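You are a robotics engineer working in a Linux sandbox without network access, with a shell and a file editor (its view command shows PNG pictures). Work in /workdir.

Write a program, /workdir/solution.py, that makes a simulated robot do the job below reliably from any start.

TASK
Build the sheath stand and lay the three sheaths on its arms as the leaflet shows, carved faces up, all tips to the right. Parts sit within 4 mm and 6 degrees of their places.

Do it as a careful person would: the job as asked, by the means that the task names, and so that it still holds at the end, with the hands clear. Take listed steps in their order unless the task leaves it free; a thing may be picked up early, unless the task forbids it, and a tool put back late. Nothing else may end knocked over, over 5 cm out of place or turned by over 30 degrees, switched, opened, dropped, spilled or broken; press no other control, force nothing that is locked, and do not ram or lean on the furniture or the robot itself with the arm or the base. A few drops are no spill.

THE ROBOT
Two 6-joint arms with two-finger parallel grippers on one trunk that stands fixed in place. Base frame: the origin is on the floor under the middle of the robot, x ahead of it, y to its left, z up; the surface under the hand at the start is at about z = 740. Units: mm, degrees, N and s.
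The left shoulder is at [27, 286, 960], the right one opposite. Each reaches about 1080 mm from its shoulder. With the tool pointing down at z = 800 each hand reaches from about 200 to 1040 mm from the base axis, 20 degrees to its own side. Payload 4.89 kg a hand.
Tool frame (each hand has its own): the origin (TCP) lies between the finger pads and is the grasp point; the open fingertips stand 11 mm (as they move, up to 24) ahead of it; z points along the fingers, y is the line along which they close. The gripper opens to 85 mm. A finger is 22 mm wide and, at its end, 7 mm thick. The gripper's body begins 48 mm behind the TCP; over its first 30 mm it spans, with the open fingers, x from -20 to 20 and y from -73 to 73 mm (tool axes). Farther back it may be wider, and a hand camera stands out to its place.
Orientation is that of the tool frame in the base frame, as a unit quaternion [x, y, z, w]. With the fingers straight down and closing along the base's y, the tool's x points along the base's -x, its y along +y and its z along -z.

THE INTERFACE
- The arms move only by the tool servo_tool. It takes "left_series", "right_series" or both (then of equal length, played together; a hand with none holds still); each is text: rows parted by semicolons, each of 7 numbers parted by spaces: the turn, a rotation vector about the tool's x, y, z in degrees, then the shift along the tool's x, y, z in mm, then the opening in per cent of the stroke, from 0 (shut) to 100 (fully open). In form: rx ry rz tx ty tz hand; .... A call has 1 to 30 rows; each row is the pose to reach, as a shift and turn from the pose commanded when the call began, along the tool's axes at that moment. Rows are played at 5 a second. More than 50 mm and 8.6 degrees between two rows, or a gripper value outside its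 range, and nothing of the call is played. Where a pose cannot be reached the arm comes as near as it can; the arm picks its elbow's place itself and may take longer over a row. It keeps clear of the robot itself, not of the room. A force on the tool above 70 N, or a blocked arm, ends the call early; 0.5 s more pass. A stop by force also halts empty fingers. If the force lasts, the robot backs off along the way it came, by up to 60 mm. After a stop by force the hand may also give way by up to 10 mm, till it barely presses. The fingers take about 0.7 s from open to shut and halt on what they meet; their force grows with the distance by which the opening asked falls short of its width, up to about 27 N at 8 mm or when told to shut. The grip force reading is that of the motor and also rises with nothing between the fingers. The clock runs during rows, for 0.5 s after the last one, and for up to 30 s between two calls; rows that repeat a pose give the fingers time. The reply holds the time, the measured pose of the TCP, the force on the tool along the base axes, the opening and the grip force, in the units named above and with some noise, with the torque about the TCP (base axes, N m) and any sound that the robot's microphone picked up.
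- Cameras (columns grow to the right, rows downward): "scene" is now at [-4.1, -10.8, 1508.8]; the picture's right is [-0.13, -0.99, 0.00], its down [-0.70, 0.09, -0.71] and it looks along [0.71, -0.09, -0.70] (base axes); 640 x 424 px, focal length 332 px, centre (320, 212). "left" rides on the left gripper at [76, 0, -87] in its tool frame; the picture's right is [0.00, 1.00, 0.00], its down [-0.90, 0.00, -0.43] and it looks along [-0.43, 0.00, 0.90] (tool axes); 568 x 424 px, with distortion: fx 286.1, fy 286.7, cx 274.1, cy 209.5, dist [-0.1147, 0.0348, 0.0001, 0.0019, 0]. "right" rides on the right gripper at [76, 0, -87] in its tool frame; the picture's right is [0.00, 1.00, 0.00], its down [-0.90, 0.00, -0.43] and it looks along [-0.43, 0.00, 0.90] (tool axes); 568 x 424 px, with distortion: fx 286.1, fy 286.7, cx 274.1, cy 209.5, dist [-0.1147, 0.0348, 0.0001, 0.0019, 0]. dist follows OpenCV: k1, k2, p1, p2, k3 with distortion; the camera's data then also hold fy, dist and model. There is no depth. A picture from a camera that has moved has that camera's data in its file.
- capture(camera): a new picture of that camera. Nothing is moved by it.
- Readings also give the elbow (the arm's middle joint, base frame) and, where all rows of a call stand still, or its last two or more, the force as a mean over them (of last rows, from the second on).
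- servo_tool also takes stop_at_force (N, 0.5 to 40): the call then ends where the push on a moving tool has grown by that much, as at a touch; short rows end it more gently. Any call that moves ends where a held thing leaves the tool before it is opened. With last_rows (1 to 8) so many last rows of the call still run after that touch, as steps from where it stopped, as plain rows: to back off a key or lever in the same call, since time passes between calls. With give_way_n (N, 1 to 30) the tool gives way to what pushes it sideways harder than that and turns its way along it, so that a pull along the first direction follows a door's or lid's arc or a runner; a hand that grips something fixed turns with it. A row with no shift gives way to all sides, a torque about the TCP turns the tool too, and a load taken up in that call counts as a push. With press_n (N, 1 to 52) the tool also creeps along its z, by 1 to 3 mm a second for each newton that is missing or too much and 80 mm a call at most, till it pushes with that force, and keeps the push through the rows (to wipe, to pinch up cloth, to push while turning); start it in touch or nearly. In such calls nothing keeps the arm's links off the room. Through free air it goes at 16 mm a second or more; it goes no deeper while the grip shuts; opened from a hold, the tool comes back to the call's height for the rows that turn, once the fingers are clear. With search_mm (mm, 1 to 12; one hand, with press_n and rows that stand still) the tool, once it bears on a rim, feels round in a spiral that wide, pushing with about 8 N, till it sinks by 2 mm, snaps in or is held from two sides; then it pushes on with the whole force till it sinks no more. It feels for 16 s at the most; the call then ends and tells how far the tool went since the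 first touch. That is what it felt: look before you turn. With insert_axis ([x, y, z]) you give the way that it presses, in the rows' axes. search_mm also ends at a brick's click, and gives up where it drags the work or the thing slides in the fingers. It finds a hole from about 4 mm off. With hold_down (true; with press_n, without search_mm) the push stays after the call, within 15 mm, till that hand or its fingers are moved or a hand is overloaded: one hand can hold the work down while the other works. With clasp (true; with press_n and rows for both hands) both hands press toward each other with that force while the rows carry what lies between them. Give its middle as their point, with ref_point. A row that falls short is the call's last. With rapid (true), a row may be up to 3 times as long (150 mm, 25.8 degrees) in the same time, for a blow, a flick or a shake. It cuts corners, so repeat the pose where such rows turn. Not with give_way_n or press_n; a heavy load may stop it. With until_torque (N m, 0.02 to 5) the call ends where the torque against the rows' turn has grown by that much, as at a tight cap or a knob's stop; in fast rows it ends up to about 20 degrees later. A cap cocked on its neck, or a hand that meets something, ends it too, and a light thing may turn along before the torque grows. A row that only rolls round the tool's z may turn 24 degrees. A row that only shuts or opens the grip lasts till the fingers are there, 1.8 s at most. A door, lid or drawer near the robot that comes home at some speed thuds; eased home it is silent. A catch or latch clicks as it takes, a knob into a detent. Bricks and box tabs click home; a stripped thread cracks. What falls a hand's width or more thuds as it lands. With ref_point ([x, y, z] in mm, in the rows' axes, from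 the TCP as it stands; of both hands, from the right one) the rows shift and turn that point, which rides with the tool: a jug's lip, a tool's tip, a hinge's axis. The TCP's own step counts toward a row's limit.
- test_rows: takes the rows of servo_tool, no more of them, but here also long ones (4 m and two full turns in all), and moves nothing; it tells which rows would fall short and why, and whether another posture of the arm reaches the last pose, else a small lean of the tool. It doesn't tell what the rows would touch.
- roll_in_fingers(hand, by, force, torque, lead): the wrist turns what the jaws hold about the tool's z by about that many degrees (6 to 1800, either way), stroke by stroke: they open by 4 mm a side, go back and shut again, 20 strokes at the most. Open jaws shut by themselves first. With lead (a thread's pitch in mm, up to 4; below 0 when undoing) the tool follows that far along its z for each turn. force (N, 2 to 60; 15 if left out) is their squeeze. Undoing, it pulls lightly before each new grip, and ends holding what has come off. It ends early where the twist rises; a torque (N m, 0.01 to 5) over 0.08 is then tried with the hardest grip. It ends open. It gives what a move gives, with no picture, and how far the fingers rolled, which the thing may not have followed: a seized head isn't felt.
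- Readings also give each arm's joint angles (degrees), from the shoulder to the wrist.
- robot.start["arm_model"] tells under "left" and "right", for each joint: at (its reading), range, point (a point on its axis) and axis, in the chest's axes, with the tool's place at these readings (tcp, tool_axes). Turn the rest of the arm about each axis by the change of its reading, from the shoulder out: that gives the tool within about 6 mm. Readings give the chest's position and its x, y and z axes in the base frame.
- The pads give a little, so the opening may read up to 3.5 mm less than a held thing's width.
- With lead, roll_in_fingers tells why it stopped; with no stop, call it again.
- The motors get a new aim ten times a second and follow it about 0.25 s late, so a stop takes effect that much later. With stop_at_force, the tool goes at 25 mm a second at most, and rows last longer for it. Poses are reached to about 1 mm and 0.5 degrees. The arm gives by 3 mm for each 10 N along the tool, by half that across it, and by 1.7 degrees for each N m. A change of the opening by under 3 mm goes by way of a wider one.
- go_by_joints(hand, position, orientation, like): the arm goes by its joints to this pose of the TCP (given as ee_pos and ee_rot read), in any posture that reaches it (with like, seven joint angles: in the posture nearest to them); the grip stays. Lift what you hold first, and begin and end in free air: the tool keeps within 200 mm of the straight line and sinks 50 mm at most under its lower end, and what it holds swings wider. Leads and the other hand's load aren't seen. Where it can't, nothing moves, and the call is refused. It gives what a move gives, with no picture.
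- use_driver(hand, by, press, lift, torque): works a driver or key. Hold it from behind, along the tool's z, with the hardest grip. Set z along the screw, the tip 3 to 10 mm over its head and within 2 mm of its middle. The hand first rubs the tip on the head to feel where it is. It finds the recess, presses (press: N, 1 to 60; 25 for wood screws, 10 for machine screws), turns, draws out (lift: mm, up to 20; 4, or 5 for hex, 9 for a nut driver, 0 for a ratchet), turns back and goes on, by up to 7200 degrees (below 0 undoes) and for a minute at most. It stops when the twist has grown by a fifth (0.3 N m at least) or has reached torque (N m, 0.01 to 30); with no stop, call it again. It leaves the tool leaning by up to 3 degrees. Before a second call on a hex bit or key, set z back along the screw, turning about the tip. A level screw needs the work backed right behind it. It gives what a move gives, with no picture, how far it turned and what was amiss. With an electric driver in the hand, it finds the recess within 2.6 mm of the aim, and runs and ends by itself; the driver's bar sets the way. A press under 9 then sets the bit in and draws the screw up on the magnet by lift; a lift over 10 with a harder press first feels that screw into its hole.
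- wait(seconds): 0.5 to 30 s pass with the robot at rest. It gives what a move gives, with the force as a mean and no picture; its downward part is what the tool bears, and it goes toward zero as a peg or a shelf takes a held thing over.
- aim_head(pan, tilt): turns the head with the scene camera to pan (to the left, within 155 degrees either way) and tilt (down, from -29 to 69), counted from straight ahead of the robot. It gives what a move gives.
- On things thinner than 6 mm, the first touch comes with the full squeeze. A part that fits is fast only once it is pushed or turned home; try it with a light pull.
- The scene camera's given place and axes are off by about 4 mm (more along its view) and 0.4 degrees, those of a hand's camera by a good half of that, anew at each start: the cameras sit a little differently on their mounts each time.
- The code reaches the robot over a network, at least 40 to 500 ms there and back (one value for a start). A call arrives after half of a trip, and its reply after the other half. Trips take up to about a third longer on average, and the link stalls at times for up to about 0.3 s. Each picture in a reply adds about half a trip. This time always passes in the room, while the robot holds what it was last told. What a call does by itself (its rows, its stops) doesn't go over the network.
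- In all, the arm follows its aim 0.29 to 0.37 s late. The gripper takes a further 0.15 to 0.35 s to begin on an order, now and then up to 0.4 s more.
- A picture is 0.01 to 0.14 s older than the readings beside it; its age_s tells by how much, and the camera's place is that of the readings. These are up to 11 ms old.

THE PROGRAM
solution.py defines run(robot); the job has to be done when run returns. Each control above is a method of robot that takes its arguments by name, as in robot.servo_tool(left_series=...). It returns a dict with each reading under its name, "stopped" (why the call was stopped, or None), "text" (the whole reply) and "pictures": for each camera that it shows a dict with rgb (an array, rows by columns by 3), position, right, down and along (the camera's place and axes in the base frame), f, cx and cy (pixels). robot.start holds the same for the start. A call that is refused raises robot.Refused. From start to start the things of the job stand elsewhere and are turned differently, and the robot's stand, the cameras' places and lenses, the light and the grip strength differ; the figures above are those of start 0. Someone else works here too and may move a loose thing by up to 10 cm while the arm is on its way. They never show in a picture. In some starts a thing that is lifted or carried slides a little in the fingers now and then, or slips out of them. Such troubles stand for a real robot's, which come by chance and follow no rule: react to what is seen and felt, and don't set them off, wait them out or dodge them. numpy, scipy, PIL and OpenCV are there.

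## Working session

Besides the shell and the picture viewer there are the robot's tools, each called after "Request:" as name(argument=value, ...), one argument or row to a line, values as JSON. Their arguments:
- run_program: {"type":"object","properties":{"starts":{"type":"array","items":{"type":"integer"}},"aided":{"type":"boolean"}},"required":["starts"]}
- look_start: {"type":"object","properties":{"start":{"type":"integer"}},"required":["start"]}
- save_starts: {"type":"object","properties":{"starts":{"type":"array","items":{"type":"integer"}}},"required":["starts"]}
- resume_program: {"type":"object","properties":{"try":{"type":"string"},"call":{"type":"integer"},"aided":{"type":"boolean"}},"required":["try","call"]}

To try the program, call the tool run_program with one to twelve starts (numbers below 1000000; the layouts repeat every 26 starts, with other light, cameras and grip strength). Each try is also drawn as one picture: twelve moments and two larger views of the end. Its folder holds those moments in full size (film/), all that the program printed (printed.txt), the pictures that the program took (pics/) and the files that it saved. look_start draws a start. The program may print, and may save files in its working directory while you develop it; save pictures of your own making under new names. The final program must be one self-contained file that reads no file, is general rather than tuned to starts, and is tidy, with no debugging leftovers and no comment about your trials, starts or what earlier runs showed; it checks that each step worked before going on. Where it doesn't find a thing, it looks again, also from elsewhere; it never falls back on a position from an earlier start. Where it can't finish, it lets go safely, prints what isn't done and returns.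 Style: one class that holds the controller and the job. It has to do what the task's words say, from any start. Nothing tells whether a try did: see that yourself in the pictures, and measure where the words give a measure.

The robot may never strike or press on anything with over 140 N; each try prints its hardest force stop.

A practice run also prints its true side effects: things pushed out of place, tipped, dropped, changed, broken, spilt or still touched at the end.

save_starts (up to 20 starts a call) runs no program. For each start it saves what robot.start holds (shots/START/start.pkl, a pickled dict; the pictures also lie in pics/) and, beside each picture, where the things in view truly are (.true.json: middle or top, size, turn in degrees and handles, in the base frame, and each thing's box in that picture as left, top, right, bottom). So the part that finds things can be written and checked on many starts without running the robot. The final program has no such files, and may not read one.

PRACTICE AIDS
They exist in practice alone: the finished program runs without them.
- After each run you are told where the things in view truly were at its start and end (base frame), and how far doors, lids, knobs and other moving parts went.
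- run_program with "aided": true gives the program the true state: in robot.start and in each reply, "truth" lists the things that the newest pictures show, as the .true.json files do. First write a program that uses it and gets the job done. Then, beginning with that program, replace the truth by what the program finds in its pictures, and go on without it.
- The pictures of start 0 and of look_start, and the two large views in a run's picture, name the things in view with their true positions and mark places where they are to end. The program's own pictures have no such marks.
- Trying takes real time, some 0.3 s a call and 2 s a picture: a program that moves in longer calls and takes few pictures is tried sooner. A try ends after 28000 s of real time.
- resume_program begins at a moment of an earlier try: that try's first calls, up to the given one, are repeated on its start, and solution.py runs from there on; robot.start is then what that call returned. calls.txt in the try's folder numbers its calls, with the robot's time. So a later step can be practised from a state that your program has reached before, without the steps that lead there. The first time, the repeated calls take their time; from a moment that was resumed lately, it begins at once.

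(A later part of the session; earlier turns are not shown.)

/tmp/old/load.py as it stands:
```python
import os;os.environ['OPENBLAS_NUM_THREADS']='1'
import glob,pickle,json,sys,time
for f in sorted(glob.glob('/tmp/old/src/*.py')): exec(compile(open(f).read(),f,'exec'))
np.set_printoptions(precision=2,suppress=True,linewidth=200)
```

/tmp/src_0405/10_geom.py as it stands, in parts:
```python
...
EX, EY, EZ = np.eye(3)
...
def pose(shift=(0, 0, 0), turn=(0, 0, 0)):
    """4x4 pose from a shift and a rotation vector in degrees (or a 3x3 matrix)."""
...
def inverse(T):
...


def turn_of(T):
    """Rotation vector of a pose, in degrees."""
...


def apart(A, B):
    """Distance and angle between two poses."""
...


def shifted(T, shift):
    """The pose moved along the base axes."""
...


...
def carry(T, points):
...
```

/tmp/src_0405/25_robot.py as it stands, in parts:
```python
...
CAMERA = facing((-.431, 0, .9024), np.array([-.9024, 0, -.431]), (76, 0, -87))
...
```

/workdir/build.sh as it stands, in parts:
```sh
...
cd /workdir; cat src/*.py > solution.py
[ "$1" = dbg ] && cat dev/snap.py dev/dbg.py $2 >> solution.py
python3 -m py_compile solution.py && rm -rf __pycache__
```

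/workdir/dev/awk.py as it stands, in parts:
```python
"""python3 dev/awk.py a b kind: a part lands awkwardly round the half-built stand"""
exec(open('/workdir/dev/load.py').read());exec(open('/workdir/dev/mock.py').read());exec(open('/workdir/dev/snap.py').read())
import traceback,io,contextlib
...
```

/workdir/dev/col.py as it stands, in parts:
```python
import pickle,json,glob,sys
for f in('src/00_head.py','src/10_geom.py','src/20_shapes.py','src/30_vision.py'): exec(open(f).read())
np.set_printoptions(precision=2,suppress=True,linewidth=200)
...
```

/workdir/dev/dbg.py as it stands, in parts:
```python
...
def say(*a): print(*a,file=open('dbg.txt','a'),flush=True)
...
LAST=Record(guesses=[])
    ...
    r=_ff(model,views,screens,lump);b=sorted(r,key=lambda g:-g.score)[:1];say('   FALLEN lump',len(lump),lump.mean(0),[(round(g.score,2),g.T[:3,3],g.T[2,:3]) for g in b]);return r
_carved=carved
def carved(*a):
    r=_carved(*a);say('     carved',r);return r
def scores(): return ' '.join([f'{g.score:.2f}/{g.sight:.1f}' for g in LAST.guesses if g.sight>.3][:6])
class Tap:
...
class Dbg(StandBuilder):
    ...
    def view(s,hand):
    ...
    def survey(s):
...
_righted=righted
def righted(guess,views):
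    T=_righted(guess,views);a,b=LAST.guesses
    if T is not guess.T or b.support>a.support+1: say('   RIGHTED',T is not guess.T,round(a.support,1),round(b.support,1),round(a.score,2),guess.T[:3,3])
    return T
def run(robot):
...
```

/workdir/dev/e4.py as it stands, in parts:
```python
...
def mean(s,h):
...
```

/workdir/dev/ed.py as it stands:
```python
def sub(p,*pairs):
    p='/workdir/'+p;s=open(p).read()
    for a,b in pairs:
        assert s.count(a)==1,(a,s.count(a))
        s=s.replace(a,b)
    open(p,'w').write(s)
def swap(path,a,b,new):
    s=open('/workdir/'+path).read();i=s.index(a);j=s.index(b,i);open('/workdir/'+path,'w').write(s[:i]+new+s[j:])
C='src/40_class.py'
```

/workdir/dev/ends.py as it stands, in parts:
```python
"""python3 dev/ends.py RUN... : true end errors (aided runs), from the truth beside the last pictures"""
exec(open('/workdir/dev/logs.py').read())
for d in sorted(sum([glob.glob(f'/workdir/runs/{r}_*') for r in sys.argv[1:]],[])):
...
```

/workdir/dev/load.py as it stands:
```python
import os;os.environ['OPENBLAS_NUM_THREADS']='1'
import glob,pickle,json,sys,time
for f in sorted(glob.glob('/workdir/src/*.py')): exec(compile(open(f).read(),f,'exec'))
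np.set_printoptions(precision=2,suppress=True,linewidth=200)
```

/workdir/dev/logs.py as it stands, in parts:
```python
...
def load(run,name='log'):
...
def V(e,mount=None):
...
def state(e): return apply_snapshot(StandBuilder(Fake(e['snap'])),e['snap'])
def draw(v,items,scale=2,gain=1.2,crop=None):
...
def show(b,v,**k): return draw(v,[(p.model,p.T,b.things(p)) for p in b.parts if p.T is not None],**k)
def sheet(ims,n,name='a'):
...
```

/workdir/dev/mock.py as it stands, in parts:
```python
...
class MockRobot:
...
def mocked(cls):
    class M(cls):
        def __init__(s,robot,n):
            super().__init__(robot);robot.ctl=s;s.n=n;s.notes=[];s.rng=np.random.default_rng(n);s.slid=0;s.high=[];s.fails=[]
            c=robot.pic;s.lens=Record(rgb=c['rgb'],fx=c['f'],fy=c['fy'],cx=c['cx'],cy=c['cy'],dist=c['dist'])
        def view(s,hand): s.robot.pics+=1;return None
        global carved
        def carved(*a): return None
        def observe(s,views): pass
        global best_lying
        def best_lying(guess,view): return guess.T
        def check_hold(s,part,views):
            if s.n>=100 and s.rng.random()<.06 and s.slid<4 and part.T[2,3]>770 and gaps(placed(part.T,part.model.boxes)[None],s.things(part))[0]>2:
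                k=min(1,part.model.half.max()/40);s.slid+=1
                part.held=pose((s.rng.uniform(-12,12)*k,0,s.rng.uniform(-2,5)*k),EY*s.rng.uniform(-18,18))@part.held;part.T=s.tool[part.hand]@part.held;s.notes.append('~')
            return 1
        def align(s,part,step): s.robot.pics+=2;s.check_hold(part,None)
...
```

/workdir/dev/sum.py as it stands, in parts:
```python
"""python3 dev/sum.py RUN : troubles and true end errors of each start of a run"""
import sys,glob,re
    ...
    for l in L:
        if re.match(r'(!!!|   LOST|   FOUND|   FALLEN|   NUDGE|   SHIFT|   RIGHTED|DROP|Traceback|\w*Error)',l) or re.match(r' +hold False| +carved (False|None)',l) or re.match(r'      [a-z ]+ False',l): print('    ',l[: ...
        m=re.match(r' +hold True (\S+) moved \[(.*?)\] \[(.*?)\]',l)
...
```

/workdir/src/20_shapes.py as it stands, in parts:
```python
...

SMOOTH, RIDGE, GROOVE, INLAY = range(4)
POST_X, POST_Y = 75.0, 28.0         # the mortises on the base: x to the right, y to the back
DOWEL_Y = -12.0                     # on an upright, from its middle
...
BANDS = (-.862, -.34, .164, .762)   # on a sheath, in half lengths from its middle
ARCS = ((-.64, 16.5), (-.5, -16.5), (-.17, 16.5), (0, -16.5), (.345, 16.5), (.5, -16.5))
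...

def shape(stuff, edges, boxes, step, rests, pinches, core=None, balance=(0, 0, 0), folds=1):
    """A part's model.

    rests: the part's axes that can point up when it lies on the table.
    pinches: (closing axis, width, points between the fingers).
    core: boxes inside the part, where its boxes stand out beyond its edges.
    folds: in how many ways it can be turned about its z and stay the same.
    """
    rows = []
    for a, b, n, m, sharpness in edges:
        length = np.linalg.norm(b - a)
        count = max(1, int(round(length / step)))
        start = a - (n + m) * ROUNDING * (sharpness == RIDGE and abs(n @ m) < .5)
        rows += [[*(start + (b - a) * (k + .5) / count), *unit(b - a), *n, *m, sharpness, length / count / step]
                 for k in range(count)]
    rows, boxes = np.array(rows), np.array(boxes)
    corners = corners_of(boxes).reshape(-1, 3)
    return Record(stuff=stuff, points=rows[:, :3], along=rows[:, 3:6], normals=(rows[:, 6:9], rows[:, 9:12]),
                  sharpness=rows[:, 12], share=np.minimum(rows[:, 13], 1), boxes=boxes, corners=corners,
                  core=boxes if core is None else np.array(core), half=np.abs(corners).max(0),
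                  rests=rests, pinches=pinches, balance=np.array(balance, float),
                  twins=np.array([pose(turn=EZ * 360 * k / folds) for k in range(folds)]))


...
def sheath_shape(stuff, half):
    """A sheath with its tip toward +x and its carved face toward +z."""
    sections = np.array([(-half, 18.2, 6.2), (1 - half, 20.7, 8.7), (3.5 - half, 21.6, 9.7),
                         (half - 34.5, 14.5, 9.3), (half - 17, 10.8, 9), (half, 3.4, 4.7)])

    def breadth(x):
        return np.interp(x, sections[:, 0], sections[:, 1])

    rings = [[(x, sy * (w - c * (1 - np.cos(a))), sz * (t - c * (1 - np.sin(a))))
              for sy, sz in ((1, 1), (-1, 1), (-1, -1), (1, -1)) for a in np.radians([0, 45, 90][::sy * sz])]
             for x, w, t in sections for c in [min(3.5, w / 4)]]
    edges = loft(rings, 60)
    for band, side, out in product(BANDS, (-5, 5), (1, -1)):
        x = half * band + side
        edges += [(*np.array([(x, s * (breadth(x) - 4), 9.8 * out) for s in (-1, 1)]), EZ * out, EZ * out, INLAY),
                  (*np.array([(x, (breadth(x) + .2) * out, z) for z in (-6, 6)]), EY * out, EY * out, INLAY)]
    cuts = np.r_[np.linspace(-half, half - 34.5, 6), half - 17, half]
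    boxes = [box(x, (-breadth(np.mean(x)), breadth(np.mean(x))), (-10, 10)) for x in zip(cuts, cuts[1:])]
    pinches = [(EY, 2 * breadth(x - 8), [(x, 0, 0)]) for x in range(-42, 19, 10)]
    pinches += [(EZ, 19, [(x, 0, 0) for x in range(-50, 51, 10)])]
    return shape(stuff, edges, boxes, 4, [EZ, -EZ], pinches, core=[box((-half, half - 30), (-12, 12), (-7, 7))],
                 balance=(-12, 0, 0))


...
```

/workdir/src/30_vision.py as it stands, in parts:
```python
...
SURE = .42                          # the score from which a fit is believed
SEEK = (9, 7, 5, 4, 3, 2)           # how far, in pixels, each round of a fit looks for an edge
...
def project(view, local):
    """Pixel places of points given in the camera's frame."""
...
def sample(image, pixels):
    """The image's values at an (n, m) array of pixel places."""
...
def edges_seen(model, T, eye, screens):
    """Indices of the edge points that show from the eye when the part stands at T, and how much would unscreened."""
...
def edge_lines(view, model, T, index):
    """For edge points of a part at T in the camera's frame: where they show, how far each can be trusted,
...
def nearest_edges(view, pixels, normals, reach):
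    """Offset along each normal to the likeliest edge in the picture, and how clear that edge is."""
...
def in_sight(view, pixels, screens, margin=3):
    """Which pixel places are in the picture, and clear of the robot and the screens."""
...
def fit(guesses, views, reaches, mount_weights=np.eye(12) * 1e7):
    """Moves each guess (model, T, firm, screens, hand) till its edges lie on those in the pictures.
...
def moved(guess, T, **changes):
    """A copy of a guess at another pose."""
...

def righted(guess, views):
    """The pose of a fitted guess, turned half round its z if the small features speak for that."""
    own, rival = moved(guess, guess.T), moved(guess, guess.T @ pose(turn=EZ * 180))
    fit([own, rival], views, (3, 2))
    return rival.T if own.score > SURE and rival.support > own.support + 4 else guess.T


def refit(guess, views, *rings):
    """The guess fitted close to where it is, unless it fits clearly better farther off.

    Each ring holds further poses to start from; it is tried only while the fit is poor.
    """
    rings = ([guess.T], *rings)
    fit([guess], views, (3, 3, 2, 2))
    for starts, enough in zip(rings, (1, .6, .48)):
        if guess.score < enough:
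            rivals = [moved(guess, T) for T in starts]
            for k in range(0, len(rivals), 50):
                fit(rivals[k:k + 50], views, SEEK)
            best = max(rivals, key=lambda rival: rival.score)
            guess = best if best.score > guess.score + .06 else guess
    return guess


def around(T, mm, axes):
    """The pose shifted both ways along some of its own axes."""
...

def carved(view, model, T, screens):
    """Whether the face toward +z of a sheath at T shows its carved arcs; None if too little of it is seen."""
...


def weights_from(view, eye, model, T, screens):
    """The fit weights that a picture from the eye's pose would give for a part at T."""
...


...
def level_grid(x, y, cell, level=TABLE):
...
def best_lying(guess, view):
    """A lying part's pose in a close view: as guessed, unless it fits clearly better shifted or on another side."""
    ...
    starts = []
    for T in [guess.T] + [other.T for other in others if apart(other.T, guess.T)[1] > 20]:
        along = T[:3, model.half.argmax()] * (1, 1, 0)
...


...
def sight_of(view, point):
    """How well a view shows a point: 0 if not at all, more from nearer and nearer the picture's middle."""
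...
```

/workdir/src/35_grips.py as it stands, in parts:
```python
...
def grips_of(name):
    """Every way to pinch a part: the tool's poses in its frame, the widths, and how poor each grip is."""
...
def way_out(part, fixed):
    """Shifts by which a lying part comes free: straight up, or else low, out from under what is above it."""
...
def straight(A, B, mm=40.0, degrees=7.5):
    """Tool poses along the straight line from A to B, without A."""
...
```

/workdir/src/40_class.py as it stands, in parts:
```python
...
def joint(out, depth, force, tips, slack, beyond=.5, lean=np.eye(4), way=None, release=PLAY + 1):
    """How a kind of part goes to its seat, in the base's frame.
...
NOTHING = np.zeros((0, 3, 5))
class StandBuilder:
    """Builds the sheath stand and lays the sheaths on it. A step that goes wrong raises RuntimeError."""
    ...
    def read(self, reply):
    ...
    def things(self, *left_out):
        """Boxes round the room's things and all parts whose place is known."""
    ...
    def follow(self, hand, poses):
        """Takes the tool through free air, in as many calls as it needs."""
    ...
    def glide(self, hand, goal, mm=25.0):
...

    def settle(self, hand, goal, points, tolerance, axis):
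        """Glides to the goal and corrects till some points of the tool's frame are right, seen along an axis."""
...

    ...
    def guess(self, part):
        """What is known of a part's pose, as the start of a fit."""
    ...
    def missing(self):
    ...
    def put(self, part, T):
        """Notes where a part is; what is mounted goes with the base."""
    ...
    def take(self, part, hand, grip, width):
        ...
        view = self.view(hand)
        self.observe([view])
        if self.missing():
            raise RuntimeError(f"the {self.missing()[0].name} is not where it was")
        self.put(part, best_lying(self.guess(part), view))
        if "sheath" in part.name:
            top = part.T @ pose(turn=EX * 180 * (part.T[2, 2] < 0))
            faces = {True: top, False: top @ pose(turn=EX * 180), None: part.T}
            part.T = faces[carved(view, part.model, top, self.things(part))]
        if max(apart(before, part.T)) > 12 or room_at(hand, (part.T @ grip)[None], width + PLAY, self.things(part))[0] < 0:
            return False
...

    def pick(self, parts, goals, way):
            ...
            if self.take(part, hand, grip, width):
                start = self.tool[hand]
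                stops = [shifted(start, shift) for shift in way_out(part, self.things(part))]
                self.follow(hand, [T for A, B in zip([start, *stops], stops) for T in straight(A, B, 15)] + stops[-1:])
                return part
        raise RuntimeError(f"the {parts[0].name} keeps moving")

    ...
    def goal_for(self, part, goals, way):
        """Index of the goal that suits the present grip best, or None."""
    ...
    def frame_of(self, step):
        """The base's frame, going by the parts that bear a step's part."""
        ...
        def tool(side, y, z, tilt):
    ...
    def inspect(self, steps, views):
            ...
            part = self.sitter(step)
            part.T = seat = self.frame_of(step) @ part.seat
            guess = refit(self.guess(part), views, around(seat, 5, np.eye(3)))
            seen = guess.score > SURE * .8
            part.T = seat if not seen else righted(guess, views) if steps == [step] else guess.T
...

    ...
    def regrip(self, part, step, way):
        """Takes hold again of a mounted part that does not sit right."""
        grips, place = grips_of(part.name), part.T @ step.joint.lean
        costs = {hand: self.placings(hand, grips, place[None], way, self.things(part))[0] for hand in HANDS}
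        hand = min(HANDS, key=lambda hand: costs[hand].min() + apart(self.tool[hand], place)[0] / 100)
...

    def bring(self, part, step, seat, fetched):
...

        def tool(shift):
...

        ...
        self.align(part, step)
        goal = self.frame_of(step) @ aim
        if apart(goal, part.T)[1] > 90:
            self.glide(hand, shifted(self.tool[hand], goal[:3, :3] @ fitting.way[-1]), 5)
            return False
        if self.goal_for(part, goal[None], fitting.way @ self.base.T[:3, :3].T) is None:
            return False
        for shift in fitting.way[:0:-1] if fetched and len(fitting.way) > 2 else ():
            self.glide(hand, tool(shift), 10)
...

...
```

```bash
cd /workdir; cat > dev/t.py <<'E'
exec(open('/workdir/dev/logs.py').read())
O=sum([pickle.load(open(f,'rb')) for f in glob.glob('/tmp/bl?.pkl')],[])
ims=[]
for r,k,n,e0,A in O:
    if 'dark' not in n or A[0,2]>2: continue
    e=load(r)[k];b=state(e);v=V(e);p=[p for p in b.parts if p.name==n][0];g=b.guess(p)
    if g.T[2,2]<0: g.T=g.T@pose(turn=EX*180)
    fit([g],[v],SEEK);m=p.model
    R=[moved(g,g.T@pose(EX*s)) for s in (-10,10)];fit(R,[v],(3,3,2,2))
    if R[0].score>g.score-.04:
        print(r,k,g.score,R[0].score,(inverse(g.T)@R[0].T)[:3,3],turn_of(inverse(g.T)@R[0].T))
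        for x in (g,R[0]):
            i=edges_seen(m,x.T,v.T[:3,3],np.concatenate([g.screens,v.body]))[0]
            rows=edge_lines(v,m,inverse(v.T)@x.T,i);off,clear=nearest_edges(v,rows.pixels,rows.normals,2)
            P=m.points[i];beside = rows.pixels[:, None] + rows.normals[:, None] * [[-1.5], [1.5]];own=sample(v.stuff[m.stuff],beside).max(1)
            for nm,s in (('+y',(m.along[i,0]**2>.8)&(P[:,1]>0)),('-y',(m.along[i,0]**2>.8)&(P[:,1]<0)),('inlay',m.sharpness[i]==INLAY)):
                s=s&(rows.share>0);print('    ',nm,s.sum(),np.array([clear[s].mean(),np.exp(-(off/rows.blur/1.1)**2)[s].mean(),own[s].mean(),np.median(off[s])]))
        if len(ims)<4: ims+=[draw(v,[(m,x.T,g.screens)],scale=3,gain=1.5)[:1100,640:1000] for x in (g,R[0])]
sheet(ims,4)
E
python3 dev/t.py
```

```text
024_start135 97 0.6525757501216819 0.6281686516757418 [-10.09  -0.32  -0.  ] [-0.   -0.   -0.03]
     +y 58 [ 0.9   0.58  0.75 -0.36]
     -y 58 [ 0.92  0.9   0.8  -0.03]
     inlay 45 [ 1.    0.82  0.24 -0.02]
     +y 59 [0.94 0.59 0.78 0.53]
     -y 59 [ 0.93  0.93  0.81 -0.03]
     inlay 36 [ 0.6   0.82  0.55 -0.  ]
024_start138 107 0.5928616427729283 0.6214352375286775 [-10.03  -0.25  -0.  ] [ 0. -0.  0.]
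     +y 57 [0.87 0.44 0.69 1.18]
     -y 57 [ 0.96  0.94  0.77 -0.09]
     inlay 45 [ 0.93  0.75  0.36 -0.09]
     +y 59 [0.9  0.65 0.74 0.53]
     -y 59 [ 0.96  0.94  0.75 -0.01]
     inlay 45 [ 0.68  0.66  0.67 -0.83]
017_start29 111 0.48365244399070256 0.5708493158952801 [-9.85  0.19 -0.  ] [-0.   -0.    0.09]
     +y 64 [0.86 0.74 0.8  0.17]
     -y 64 [ 0.95  0.51  0.42 -1.18]
     inlay 46 [ 0.69  0.55  0.51 -0.77]
     +y 65 [0.8  0.74 0.82 0.08]
     -y 65 [ 0.92  0.77  0.66 -0.47]
     inlay 38 [0.53 0.78 0.52 0.02]
017_start34 108 0.6481444275454797 0.6441928147752043 [-10.16  -0.24  -0.  ] [ 0.   -0.    0.01]
     +y 58 [0.92 0.5  0.75 1.1 ]
     -y 58 [ 0.96  0.93  0.8  -0.11]
     inlay 45 [ 1.    0.83  0.37 -0.03]
     +y 60 [0.91 0.64 0.76 0.53]
     -y 60 [ 0.97  0.95  0.78 -0.03]
     inlay 45 [ 0.69  0.71  0.7  -0.01]
```

View /workdir/v/a.png

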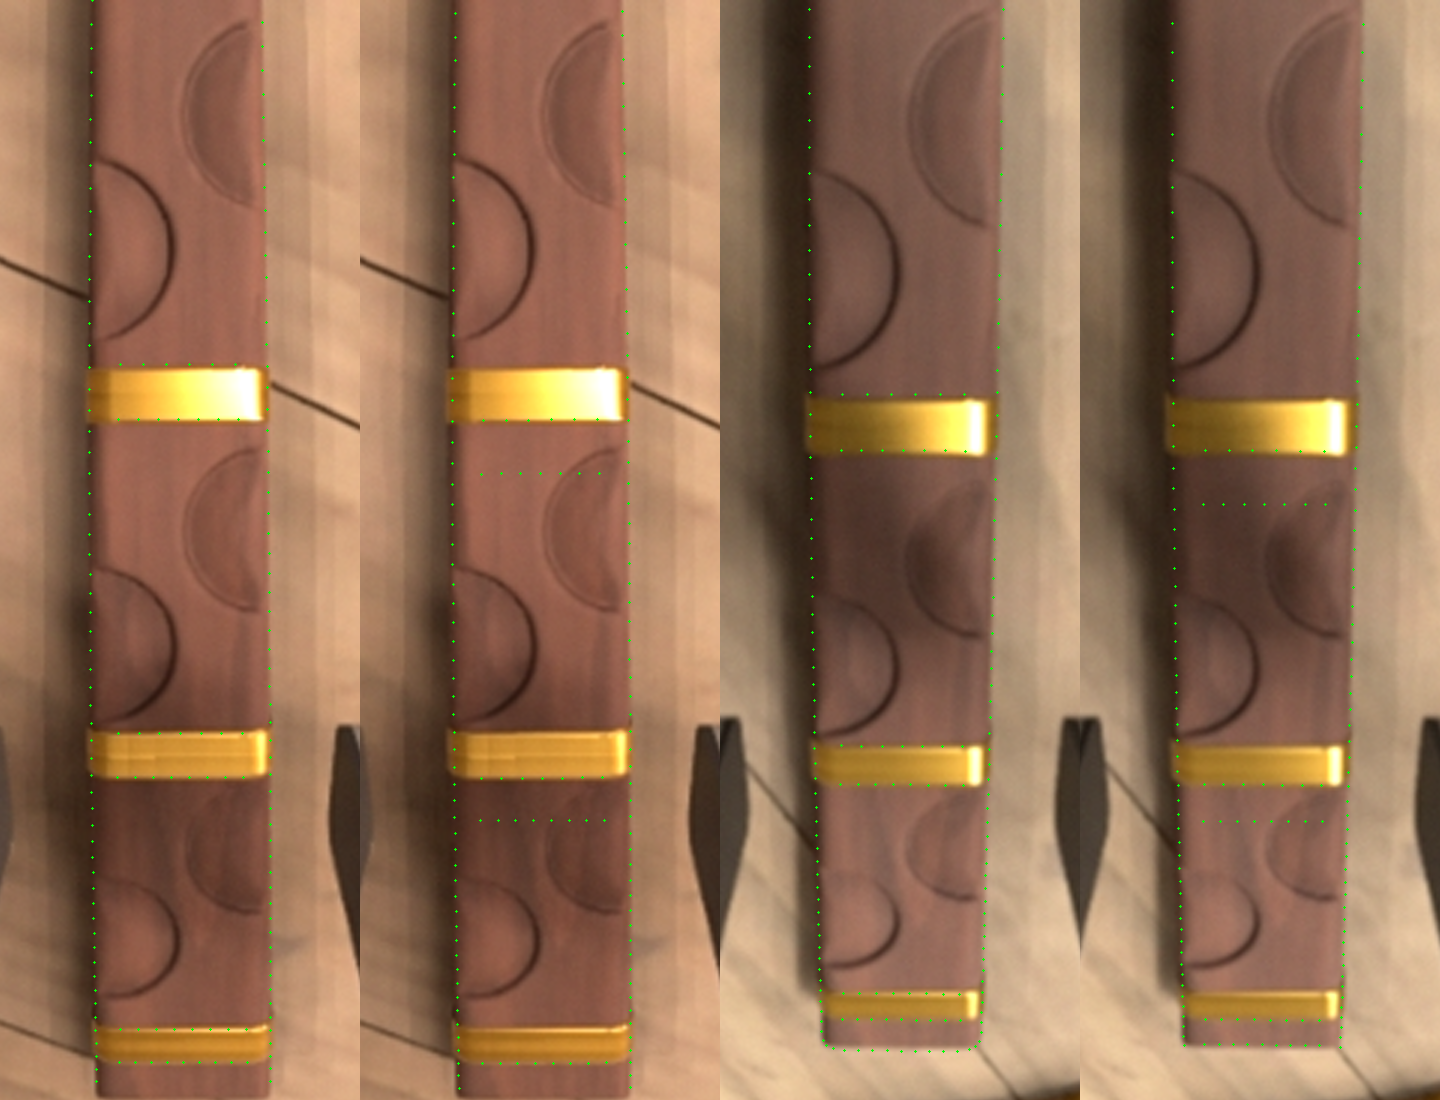

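```bash
cd /workdir; python3 - <<'E'
exec(open('/workdir/dev/ed.py').read())
S='src/20_shapes.py';V='src/30_vision.py'
swap(S,"    for band, side, out in product(BANDS","    cuts = np.r_","""    for band, side, out in product(BANDS, (-1, 1), (1, -1)):
        x = half * band + 5 * side
        for normal, middle, reach in ((EZ * out, 9.8, breadth(x) - 4), (EY * out, breadth(x) + .2, 6)):
            ends = EX * x + normal * middle + np.outer((-reach, reach), np.cross(normal, EX * side))
            edges.append((*ends, normal, normal, INLAY))
""")
sub(S,("SMOOTH, RIDGE, GROOVE, INLAY = range(4)\n","SMOOTH, RIDGE, GROOVE, INLAY = range(4)     # kinds of edge; an inlay's has the part's own material to its right\n"))
sub(V,("""                beside = rows.pixels[:, None] + rows.normals[:, None] * [[-1.5], [1.5]]
                own_stuff = np.maximum(sample(view.stuff[guess.model.stuff], beside).max(1),
                                       guess.model.sharpness[index] == INLAY)
""","""                beside = sample(view.stuff[guess.model.stuff],
                                rows.pixels[:, None] + rows.normals[:, None] * [[-3], [-1.5], [1.5], [3]])
                own_stuff = np.where(guess.model.sharpness[index] == INLAY, beside[:, 3] - beside[:, 0],
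                                     beside[:, 1:3].max(1))
"""))
E
cat > dev/t.py <<'E'
exec(open('/workdir/dev/logs.py').read())
O=sum([pickle.load(open(f,'rb')) for f in glob.glob('/tmp/bl?.pkl')],[])
res={};D={}
for r,k,n,e0,A in O:
    if 'sheath' not in n or A[0,2]>2: continue
    e=load(r)[k];b=state(e);v=V(e);p=[p for p in b.parts if p.name==n][0];g=b.guess(p)
    if g.T[2,2]<0: g.T=g.T@pose(turn=EX*180)
    fit([g],[v],SEEK);m=p.model
    R=[moved(g,g.T@pose(EX*s)) for s in (-10,10)];fit(R,[v],(3,3,2,2));D.setdefault(n,[]).append([g.score]+[g.score-x.score for x in R])
for n in D: print(n,len(D[n]),np.percentile(D[n],(0,10,50),axis=0).T)
E
python3 dev/t.py
```

```text
dark sheath 20 [[ 0.44  0.58  0.66]
 [-0.07  0.13  0.21]
 [ 0.16  0.17  0.22]]
red sheath 22 [[0.76 0.77 0.79]
 [0.24 0.27 0.31]
 [0.18 0.23 0.28]]
pale sheath 20 [[0.58 0.7  0.74]
 [0.22 0.27 0.33]
 [0.09 0.19 0.21]]
```

```bash
cd /workdir; cat > dev/t.py <<'E'
exec(open('/workdir/dev/logs.py').read())
def ratio(view, model, T, screens):
    half = model.half[0]
    grid = level_grid((20 - half, .7 * half), (-12, 12.1), .5, 9.7)
    x, y = grid[..., 0], grid[..., 1]
    local=carry(inverse(view.T) @ T, grid)
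    pixels = project(view, local)
    grey = cv2.GaussianBlur(np.log(sample(view.rgb, pixels).sum(2) + 30.0), (0, 0), 1.6)
    marks = np.abs(cv2.Sobel(grey, -1, 0, 2))
    # pixels per mm, along and across
    sx=np.linalg.norm(np.gradient(pixels,axis=0),axis=-1)*2;sy=np.linalg.norm(np.gradient(pixels,axis=1),axis=-1)*2
    wood = in_sight(view, pixels, screens, 9) & (np.min([np.abs(x - half * band) for band in BANDS], 0) > 10)&(local[...,2]>30)
    off = np.min([np.abs(np.hypot(x - half * along, y - across) - 15.2) for along, across in ARCS], 0)
    out=[]
    for res in (0,.7,1.0):
        w=wood&(np.minimum(sx,sy)>res)
        arcs, plain = marks[w & (off < 1.5) & (np.abs(y) > 3)], marks[w & (off > 3.5)]
        out+=[arcs.mean()/plain.mean(),np.median(arcs)/np.median(plain),min(len(arcs),len(plain))] if min(len(arcs),len(plain))>100 else [0,0,0]
    return out
out=[]
for d in sorted(sum([glob.glob(f'runs/{r}*') for r in sys.argv[2:]],[])):
    L=load(d[5:])
    for k,e in enumerate(L):
        if k<8 or not e['truth']: continue
        b=state(e);v=None
        for p in b.parts[-3:]:
            if p.T is None or sight_of(Record(**vars(L0:=Record(T=b.tool[e['hand']]@CAMERA,rgb=e['picture']['rgb'],fx=286,fy=286,cx=274,cy=209,dist=np.zeros(5),body=NOTHING))),p.T[:3,3])<1/900 and not p.hand: continue
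            T=[t for t in e['truth'] if p.name.split()[0] in t['name'].split() and np.linalg.norm(p.T[:3,3]-t['centre'])<25]
            if not T: continue
            tilt=np.degrees(np.arccos(p.T[2,2]));right=abs(tilt-T[0]['tilt'])<abs(180-tilt-T[0]['tilt'])
            if abs(tilt-90)<12: right=not(d.endswith('138') and p.name[0]=='d')
            v=v or V(e);g=refit(b.guess(p),[v],around(p.held if p.hand else p.T,8,[EX]))
            if g.score<SURE or g.sight<.2: continue
            W=v.tools[p.hand]@g.T if p.hand else g.T
            side=np.sign(carry(inverse(W),v.T[:3,3])[2])
            out.append((d[9:],k,p.name[0],'hand' if p.hand else 'seat' if p.step else 'lie',(side>0)==right,g.score,np.linalg.norm(W[:3,3]-T[0]['centre']),*ratio(v,p.model,W@pose(turn=EX*90*(1-side)),g.screens)))
pickle.dump(out,open(f'/tmp/cv{sys.argv[1]}.pkl','wb'))
E
timeout 570 python3 dev/t.py a 024_start13 & timeout 570 python3 dev/t.py b 024_start14 024_start15 017_start2 017_start33 017_start34 017_start36 017_start4 016_start9 016_start0 018_start57; wait
cat > /tmp/a.py <<'E'
import pickle,glob,numpy as np
np.set_printoptions(precision=2,suppress=True,linewidth=200)
O=sum([pickle.load(open(f,'rb')) for f in glob.glob('/tmp/cv?.pkl')],[]);print(len(O))
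for j in (7,10,13):
  for w in ('lie','hand','seat'):
    for c in (True,False):
        A=np.array([o[j:j+2] for o in O if o[3]==w and o[4]==c and o[j+2]>400])
        if len(A): print(j,w,c,len(A),*np.percentile(A,(0,2,10,50,90,98,100),axis=0).T)
E
python3 /tmp/a.py
```

```text
2824
7 lie True 1316 [ 1.01  1.34  1.7   3.76  7.75 12.25 20.34] [ 0.91  1.21  1.63  3.78  7.83 11.05 24.07]
7 hand True 88 [ 0.4   0.91  1.26  6.96 24.3  29.05 33.72] [ 0.62  0.75  1.27  8.29 21.83 27.86 29.04]
7 hand False 24 [0.47 0.52 0.58 0.88 1.14 1.72 1.93] [0.64 0.67 0.74 0.97 1.42 1.75 1.89]
7 seat True 51 [1.09 1.6  1.93 2.93 4.46 6.64 8.13] [1.77 1.78 1.96 3.11 5.98 9.36 9.81]
10 lie True 613 [ 1.68  2.63  3.75  5.69  9.67 14.42 20.34] [ 1.66  2.58  3.7   5.76  9.3  13.75 24.07]
10 hand True 81 [ 0.7   0.8   1.38  7.54 25.49 29.58 33.72] [ 0.59  0.88  1.54  8.73 21.95 27.9  29.04]
10 hand False 16 [0.69 0.69 0.7  1.03 1.31 1.62 1.69] [0.65 0.67 0.72 0.92 1.3  1.53 1.61]
10 seat True 37 [1.6  2.24 2.6  3.16 4.63 7.06 8.13] [1.78 1.88 2.57 3.48 6.59 9.49 9.81]
13 lie True 369 [ 1.99  3.04  4.06  6.53 11.53 16.87 28.51] [ 2.11  3.05  3.9   6.83 10.79 16.34 25.54]
13 hand True 66 [ 1.52  2.05  3.26 11.4  26.06 30.72 33.72] [ 3.52  3.94  4.91 10.48 23.19 27.99 29.04]
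13 hand False 1 [1.11 1.11 1.11 1.11 1.11 1.11 1.11] [0.83 0.83 0.83 0.83 0.83 0.83 0.83]
13 seat True 11 [2.68 2.74 2.98 4.4  6.64 7.83 8.13] [3.07 3.11 3.27 6.01 9.36 9.72 9.81]
```

```bash
cd /workdir; python3 - <<'E'
exec(open('/workdir/dev/ed.py').read())
S='src/20_shapes.py';V='src/30_vision.py'
sub(S,("core=None, balance=(0, 0, 0), folds=1):","core=None, balance=(0, 0, 0), folds=1, carved=False):"),
("rests=rests, pinches=pinches, balance=np.array(balance, float),","rests=rests, pinches=pinches, balance=np.array(balance, float), carved=carved,"),
("balance=(-12, 0, 0))","balance=(-12, 0, 0), carved=True)"))
swap(V,"def carved(view","def weights_from","")
swap(V,"def righted(","def refit(",'''def carving(view, model, T, screens):
    """How much more marked the face toward +z of a sheath at T is where its arcs would be; NaN if that is not seen."""
    half = model.half[0]
    grid = level_grid((20 - half, .7 * half), (-12, 12.1), .5, 9.7)
    x, y = grid[..., 0], grid[..., 1]
    pixels = project(view, carry(inverse(view.T) @ T, grid))
    grey = cv2.GaussianBlur(np.log(sample(view.rgb, pixels).sum(2) + 30.0), (0, 0), 1.6)
    marks = np.abs(cv2.Sobel(grey, -1, 0, 2))
    sharp = np.linalg.norm(np.gradient(pixels, axis=(0, 1)), axis=-1).min(0) > .5
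    wood = sharp & in_sight(view, pixels, screens, 9) & (np.min([np.abs(x - half * band) for band in BANDS], 0) > 10)
    off = np.min([np.abs(np.hypot(x - half * along, y - across) - 15.2) for along, across in ARCS], 0)
    arcs, plain = marks[wood & (off < 1.5) & (np.abs(y) > 3)], marks[wood & (off > 3.5)]
    return np.median(arcs) / (np.median(plain) + 1e-6) if min(len(arcs), len(plain)) > 400 else np.nan


def face_up(guess, view):
    """1 if a view shows that a sheath's carved face is where the guess has it, -1 if it is opposite, else 0."""
    T = view.tools[guess.hand] @ guess.T if guess.hand else guess.T
    side = np.sign(carry(inverse(T), view.T[:3, 3])[2])
    ratios = np.array([carving(view, guess.model, T @ pose(EX * shift, EX * 90 * (1 - side)), guess.screens)
                       for shift in (-10, 0, 10)])
    return side if (ratios > 2.6).any() else -side if (ratios < 1.8).all() else 0


def righted(guess, views):
    """The pose of a fitted guess, turned over or half round if its carving or its small features speak for that."""
    if guess.score < SURE:
        return guess.T
    if guess.model.carved:
        return guess.T @ pose(turn=EX * 180 * (sum(face_up(guess, view) for view in views) < 0))
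    own, rival = moved(guess, guess.T), moved(guess, guess.T @ pose(turn=EZ * 180))
    fit([own, rival], views, (3, 2))
    return rival.T if rival.support > own.support + 4 else guess.T


''')
sub(C,("""        if "sheath" in part.name:
            top = part.T @ pose(turn=EX * 180 * (part.T[2, 2] < 0))
            faces = {True: top, False: top @ pose(turn=EX * 180), None: part.T}
            part.T = faces[carved(view, part.model, top, self.things(part))]
""",""),
("""        self.observe([view])
        if self.missing():
            raise RuntimeError(f"the {self.missing()[0].name} is not where it was")
        self.put(part, best_lying(self.guess(part), view))
""","""        self.put(part, best_lying(self.guess(part), view))
        self.observe([view])
        if self.missing():
            raise RuntimeError(f"the {self.missing()[0].name} is not where it was")
"""),
("""        grips, place = grips_of(part.name), part.T @ step.joint.lean
""","""        seat = self.frame_of(step) @ part.seat
        grips, place = grips_of(part.name), seat @ step.joint.lean @ inverse(seat) @ part.T
"""),
("""        goal = self.frame_of(step) @ aim
        if apart(goal, part.T)[1] > 90:
            self.glide(hand, shifted(self.tool[hand], goal[:3, :3] @ fitting.way[-1]), 5)
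            return False
        if self.goal_for(part, goal[None], fitting.way @ self.base.T[:3, :3].T) is None:
            return False
""","""        goal, way = self.frame_of(step) @ aim, fitting.way @ self.base.T[:3, :3].T
        if apart(goal, part.T)[1] > 90 or self.goal_for(part, goal[None], way) is None:
            self.lift(hand, [] if fetched else way, 5)
            return False
"""),
("""                start = self.tool[hand]
                stops = [shifted(start, shift) for shift in way_out(part, self.things(part))]
                self.follow(hand, [T for A, B in zip([start, *stops], stops) for T in straight(A, B, 15)] + stops[-1:])
""","""                self.lift(hand, way_out(part, self.things(part)), 15)
"""),
("""    def settle(self""","""    def lift(self, hand, shifts, mm):
        \"\"\"Takes the tool through some shifts from where it is.\"\"\"
        stops = [shifted(self.tool[hand], shift) for shift in (0, *shifts)]
        self.follow(hand, [T for A, B in zip(stops, stops[1:]) for T in straight(A, B, mm)] + stops[-1:])

    def settle(self"""))
sub('dev/dbg.py',("""_carved=carved
def carved(*a):
    r=_carved(*a);say('     carved',r);return r
""","""_face=face_up
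def face_up(g,v):
    r=_face(g,v)
    if r: say('     face',r)
    return r
"""),("""    T=_righted(guess,views);a,b=LAST.guesses
    if T is not guess.T or b.support>a.support+1: say('   RIGHTED',T is not guess.T,round(a.support,1),round(b.support,1),round(a.score,2),guess.T[:3,3])
""","""    keep=LAST.guesses;T=_righted(guess,views)
    if apart(T,guess.T)[1]>90 and len(views)<8: say('   RIGHTED',guess.model.stuff,round(guess.score,2),guess.T[:3,3],[round(g.support,1) for g in LAST.guesses[:2]])
    LAST.guesses=keep
"""))
sub('dev/sum.py',("+carved (False|None)","+face -1"))
sub('dev/mock.py',("""        global carved
        def carved(*a): return None
""",""))
E
cat dev/det.py | head -40
```

```text
exec(open('dev/load.py').read())
def views_of(f):
    L=pickle.load(open(f,'rb'));V=[];tab={};truth={}
    for i,l in enumerate(L[:8]):
        c=l[1];h=HANDS[i%2]
        C=pose(c['position'],Rotation.from_matrix(np.column_stack([c['right'],c['down'],c['along']])).as_matrix())
        T=C@inverse(CAMERA)
        V.append((c,h,T))
        for t in l[2]: truth[(t['name'],tuple(t['centre']))]=t
    out=[]
    for i,(c,h,T) in enumerate(V):
        tools={h:T}
        if i<6: tools[HANDS[1-i%2]]=V[i^1][2]
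        v=make_view(c,h,np.eye(4),tab.get(h),tools,np.concatenate([limb(k,tools[k],85) for k in tools]));tab[h]=v.table;out.append(v)
    return out,list(truth.values())
if __name__=='__main__':
  for f in sorted(glob.glob('runs/007*/log.pkl')):
    V,truth=views_of(f);print(f);t0=time.time()
    Lf=find_leaflet(V);print('leaflet',Lf[:3,3],turn_of(Lf),[(t['centre'],t['yaw']) for t in truth if 'leaf' in t['name']],time.time()-t0)
    screens=np.array([box((-3,8),(-215,215),(0,300),Lf@pose(turn=EY*27))]);G=[]
    for name,n in (('base',1),('dark sheath',1),('red sheath',1),('pale sheath',1),('upright',2),('rail',1),('arm',6),('finial',2)):
        t0=time.time();g=find_lying(KIT[name],V,screens,n)
        for k,x in enumerate(g[:n+1]):
            tt=min([t for t in truth if name.split()[0] in t['name'].split()],key=lambda t:np.linalg.norm(x.T[:3,3]-t['centre']))
            yaw=np.degrees(np.arctan2(x.T[1,0],x.T[0,0]))
            print(' ','*' if k>=n else ' ',name,'%.2f %.0f'%(x.score,x.seen),(x.T[:3,3]-tt['centre']).round(1),'up',x.T[2,:3].round(),'dyaw %.1f'%((yaw-tt['yaw']+180)%360-180),'%.1fs'%(time.time()-t0))
        G+=g[:n];screens=np.concatenate([screens]+[placed(x.T,x.model.boxes) for x in g[:n]])
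    for x in G: x.screens=np.concatenate([placed(y.T,y.model.boxes) for y in G if y is not x])
    t0=time.time();m=fit(G,V,(4,3,3,2,2),True);print(time.time()-t0,{h:(T[:3,3],turn_of(T)) for h,T in m.items()},[round(x.score,2) for x in G])
```

```bash
cd /workdir; python3 - <<'E'
exec(open('/workdir/dev/ed.py').read())
sub('src/30_vision.py',("[other.T for other in others if apart(other.T, guess.T)[1] > 20]","[other.T for other in others if max(apart(other.T, guess.T)) > 12]"),
("""    best = max(rivals, key=lambda rival: rival.score)
    return righted(best if best.score > max(guess.score + .1, SURE) else guess, [view])""","""    best = max(rivals, key=lambda rival: rival.support)
    return righted(best if best.score > max(guess.score + .08, SURE) else guess, [view])"""))
E
cat > dev/resurvey.py <<'E'
"""python3 dev/resurvey.py RUNDIR... : repeats the survey on logged pictures"""
exec(open('/workdir/dev/logs.py').read())
for run in sys.argv[1:]:
    L=load(run);b=state(L[0]);vs=[]
    def view(hand):
        e=L[len(vs)];assert e['hand']==hand;b.tool=e['snap']['tool'];b.width=e['snap']['width']
        b.robot.capture=lambda camera:dict(pictures={hand:e['picture']});vs.append(StandBuilder.view(b,hand));return vs[-1]
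    b.view=view;b.follow=b.travel=b.route_to=lambda *a:None
    t=time.process_time();b.survey();T=[t for e in L[:8] for t in e['truth'] or []];old=state(L[8]);out=[]
    for p in b.parts:
        if p.T is None: out.append(p.name+' MISSING');continue
        g=b.guess(p);fit([g],vs,(2,))
        C=[t['centre'] for t in T if p.name.split()[0] in t['name'].split()] or [q.T[:3,3] for q in old.parts if q.name==p.name]
        e=np.linalg.norm(np.array(C)-p.T[:3,3],axis=1).min()
        out.append(f"{p.name[0]}{g.score*100:.0f}"+(f'<{e:.0f}>' if e>2.5 else '')+('FLIP' if 'sheath' in p.name and p.T[2,2]<0 else ''))
    print(run,' '.join(out),f'{time.process_time()-t:.0f}s',flush=True)
E
timeout 575 python3 dev/resurvey.py 024_start13{0,1,2,3,5,6} & timeout 575 python3 dev/resurvey.py 024_start1{37,38,39,40,46,51}; wait
```

```text
024_start130 b83 u82 u76 r84 a79 a77 a77 a78 a72 a67 f65 f65 d69 r80 p70 76s
024_start137 b86 u79 u73 r72 a74 a75 a72 a71 a68 a66 f61 f60 d65 r78 p60 79s
024_start131 b88 u86 u83 r87 a85 a81 a79 a78 a75 a63 f72 f68 d74 r78 p66 83s
024_start138 b85 u81 u83 r87 a80 a77 a75 a76 a76 a76 f72 f70 d72 r73 p55 78s
024_start132 b84 u81 u82 r86 a78 a77 a74 a74 a76 a70 f65 f58 d61 r74 p75 77s
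024_start139 b77 u82 u83 r87 a63 a59 a68 a67 a61 a64 f61 f56 d68 r71 p73 78s
024_start133 b81 u77 u84 r82 a77 a74 a77 a69 a68 a61 f63 f60 d60 r75 p68 81s
024_start140 b72 u76 u82 r83 a72 a77 a70 a69 a53 a43<9> f62 f62 d61 r46<4>FLIP p38 83s
024_start135 b87 u85 u85 r83 a80 a81 a81 a79 a72 a77 f66 f65 d62 r80 p60 84s
024_start146 b89 u83 u83 r72 a79 a82 a79 a76 a70 a64 f63 f59 d69 r76 p64 87s
024_start136 b88 u83 u78 r85 a77 a77 a72 a73 a69 a66 f61 f61 d64 r76 p72 88s
024_start151 b86 u82 u83 r84 a75 a76 a76 a74 a73 a74 f61 f59 d70 r79 p58 85s
```

```bash
cd /workdir; cat > dev/t.py <<'E'
exec(open('/workdir/dev/logs.py').read())
L=load('024_start140');b=state(L[8]);print([np.r_[M[:3,3],turn_of(M)] for M in b.mounts.values()],[np.r_[M[:3,3],turn_of(M)] for M in state(L[-1]).mounts.values()],b.table_hue)
ims=[]
for k in (1,3,7):
    e=L[k];e['snap']['table_hue']=b.table_hue;v=V(e,b.mounts[e['hand']])
    ims+=[show(b,v,scale=1.5,gain=1),cv2.resize((np.dstack([v.stuff['pale'],v.stuff['rosewood'],v.stuff['red']])*255).astype('u1'),None,fx=1.5,fy=1.5)]
sheet(ims,2)
E
python3 dev/t.py
```

```text
[array([ 1.59,  0.86,  1.26,  0.09, -0.  ,  0.06]), array([ 2.86, -3.3 , -1.4 , -0.67,  0.04, -0.59])] [array([ 1.62,  0.39,  1.63,  0.03, -0.07,  0.01]), array([ 4.26,  0.06,  1.34, -0.39,  0.4 , -0.39])] {'left': array([0.16, 0.27, 4.87], dtype=float32), 'right': array([0.17, 0.24, 4.95], dtype=float32)}
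```

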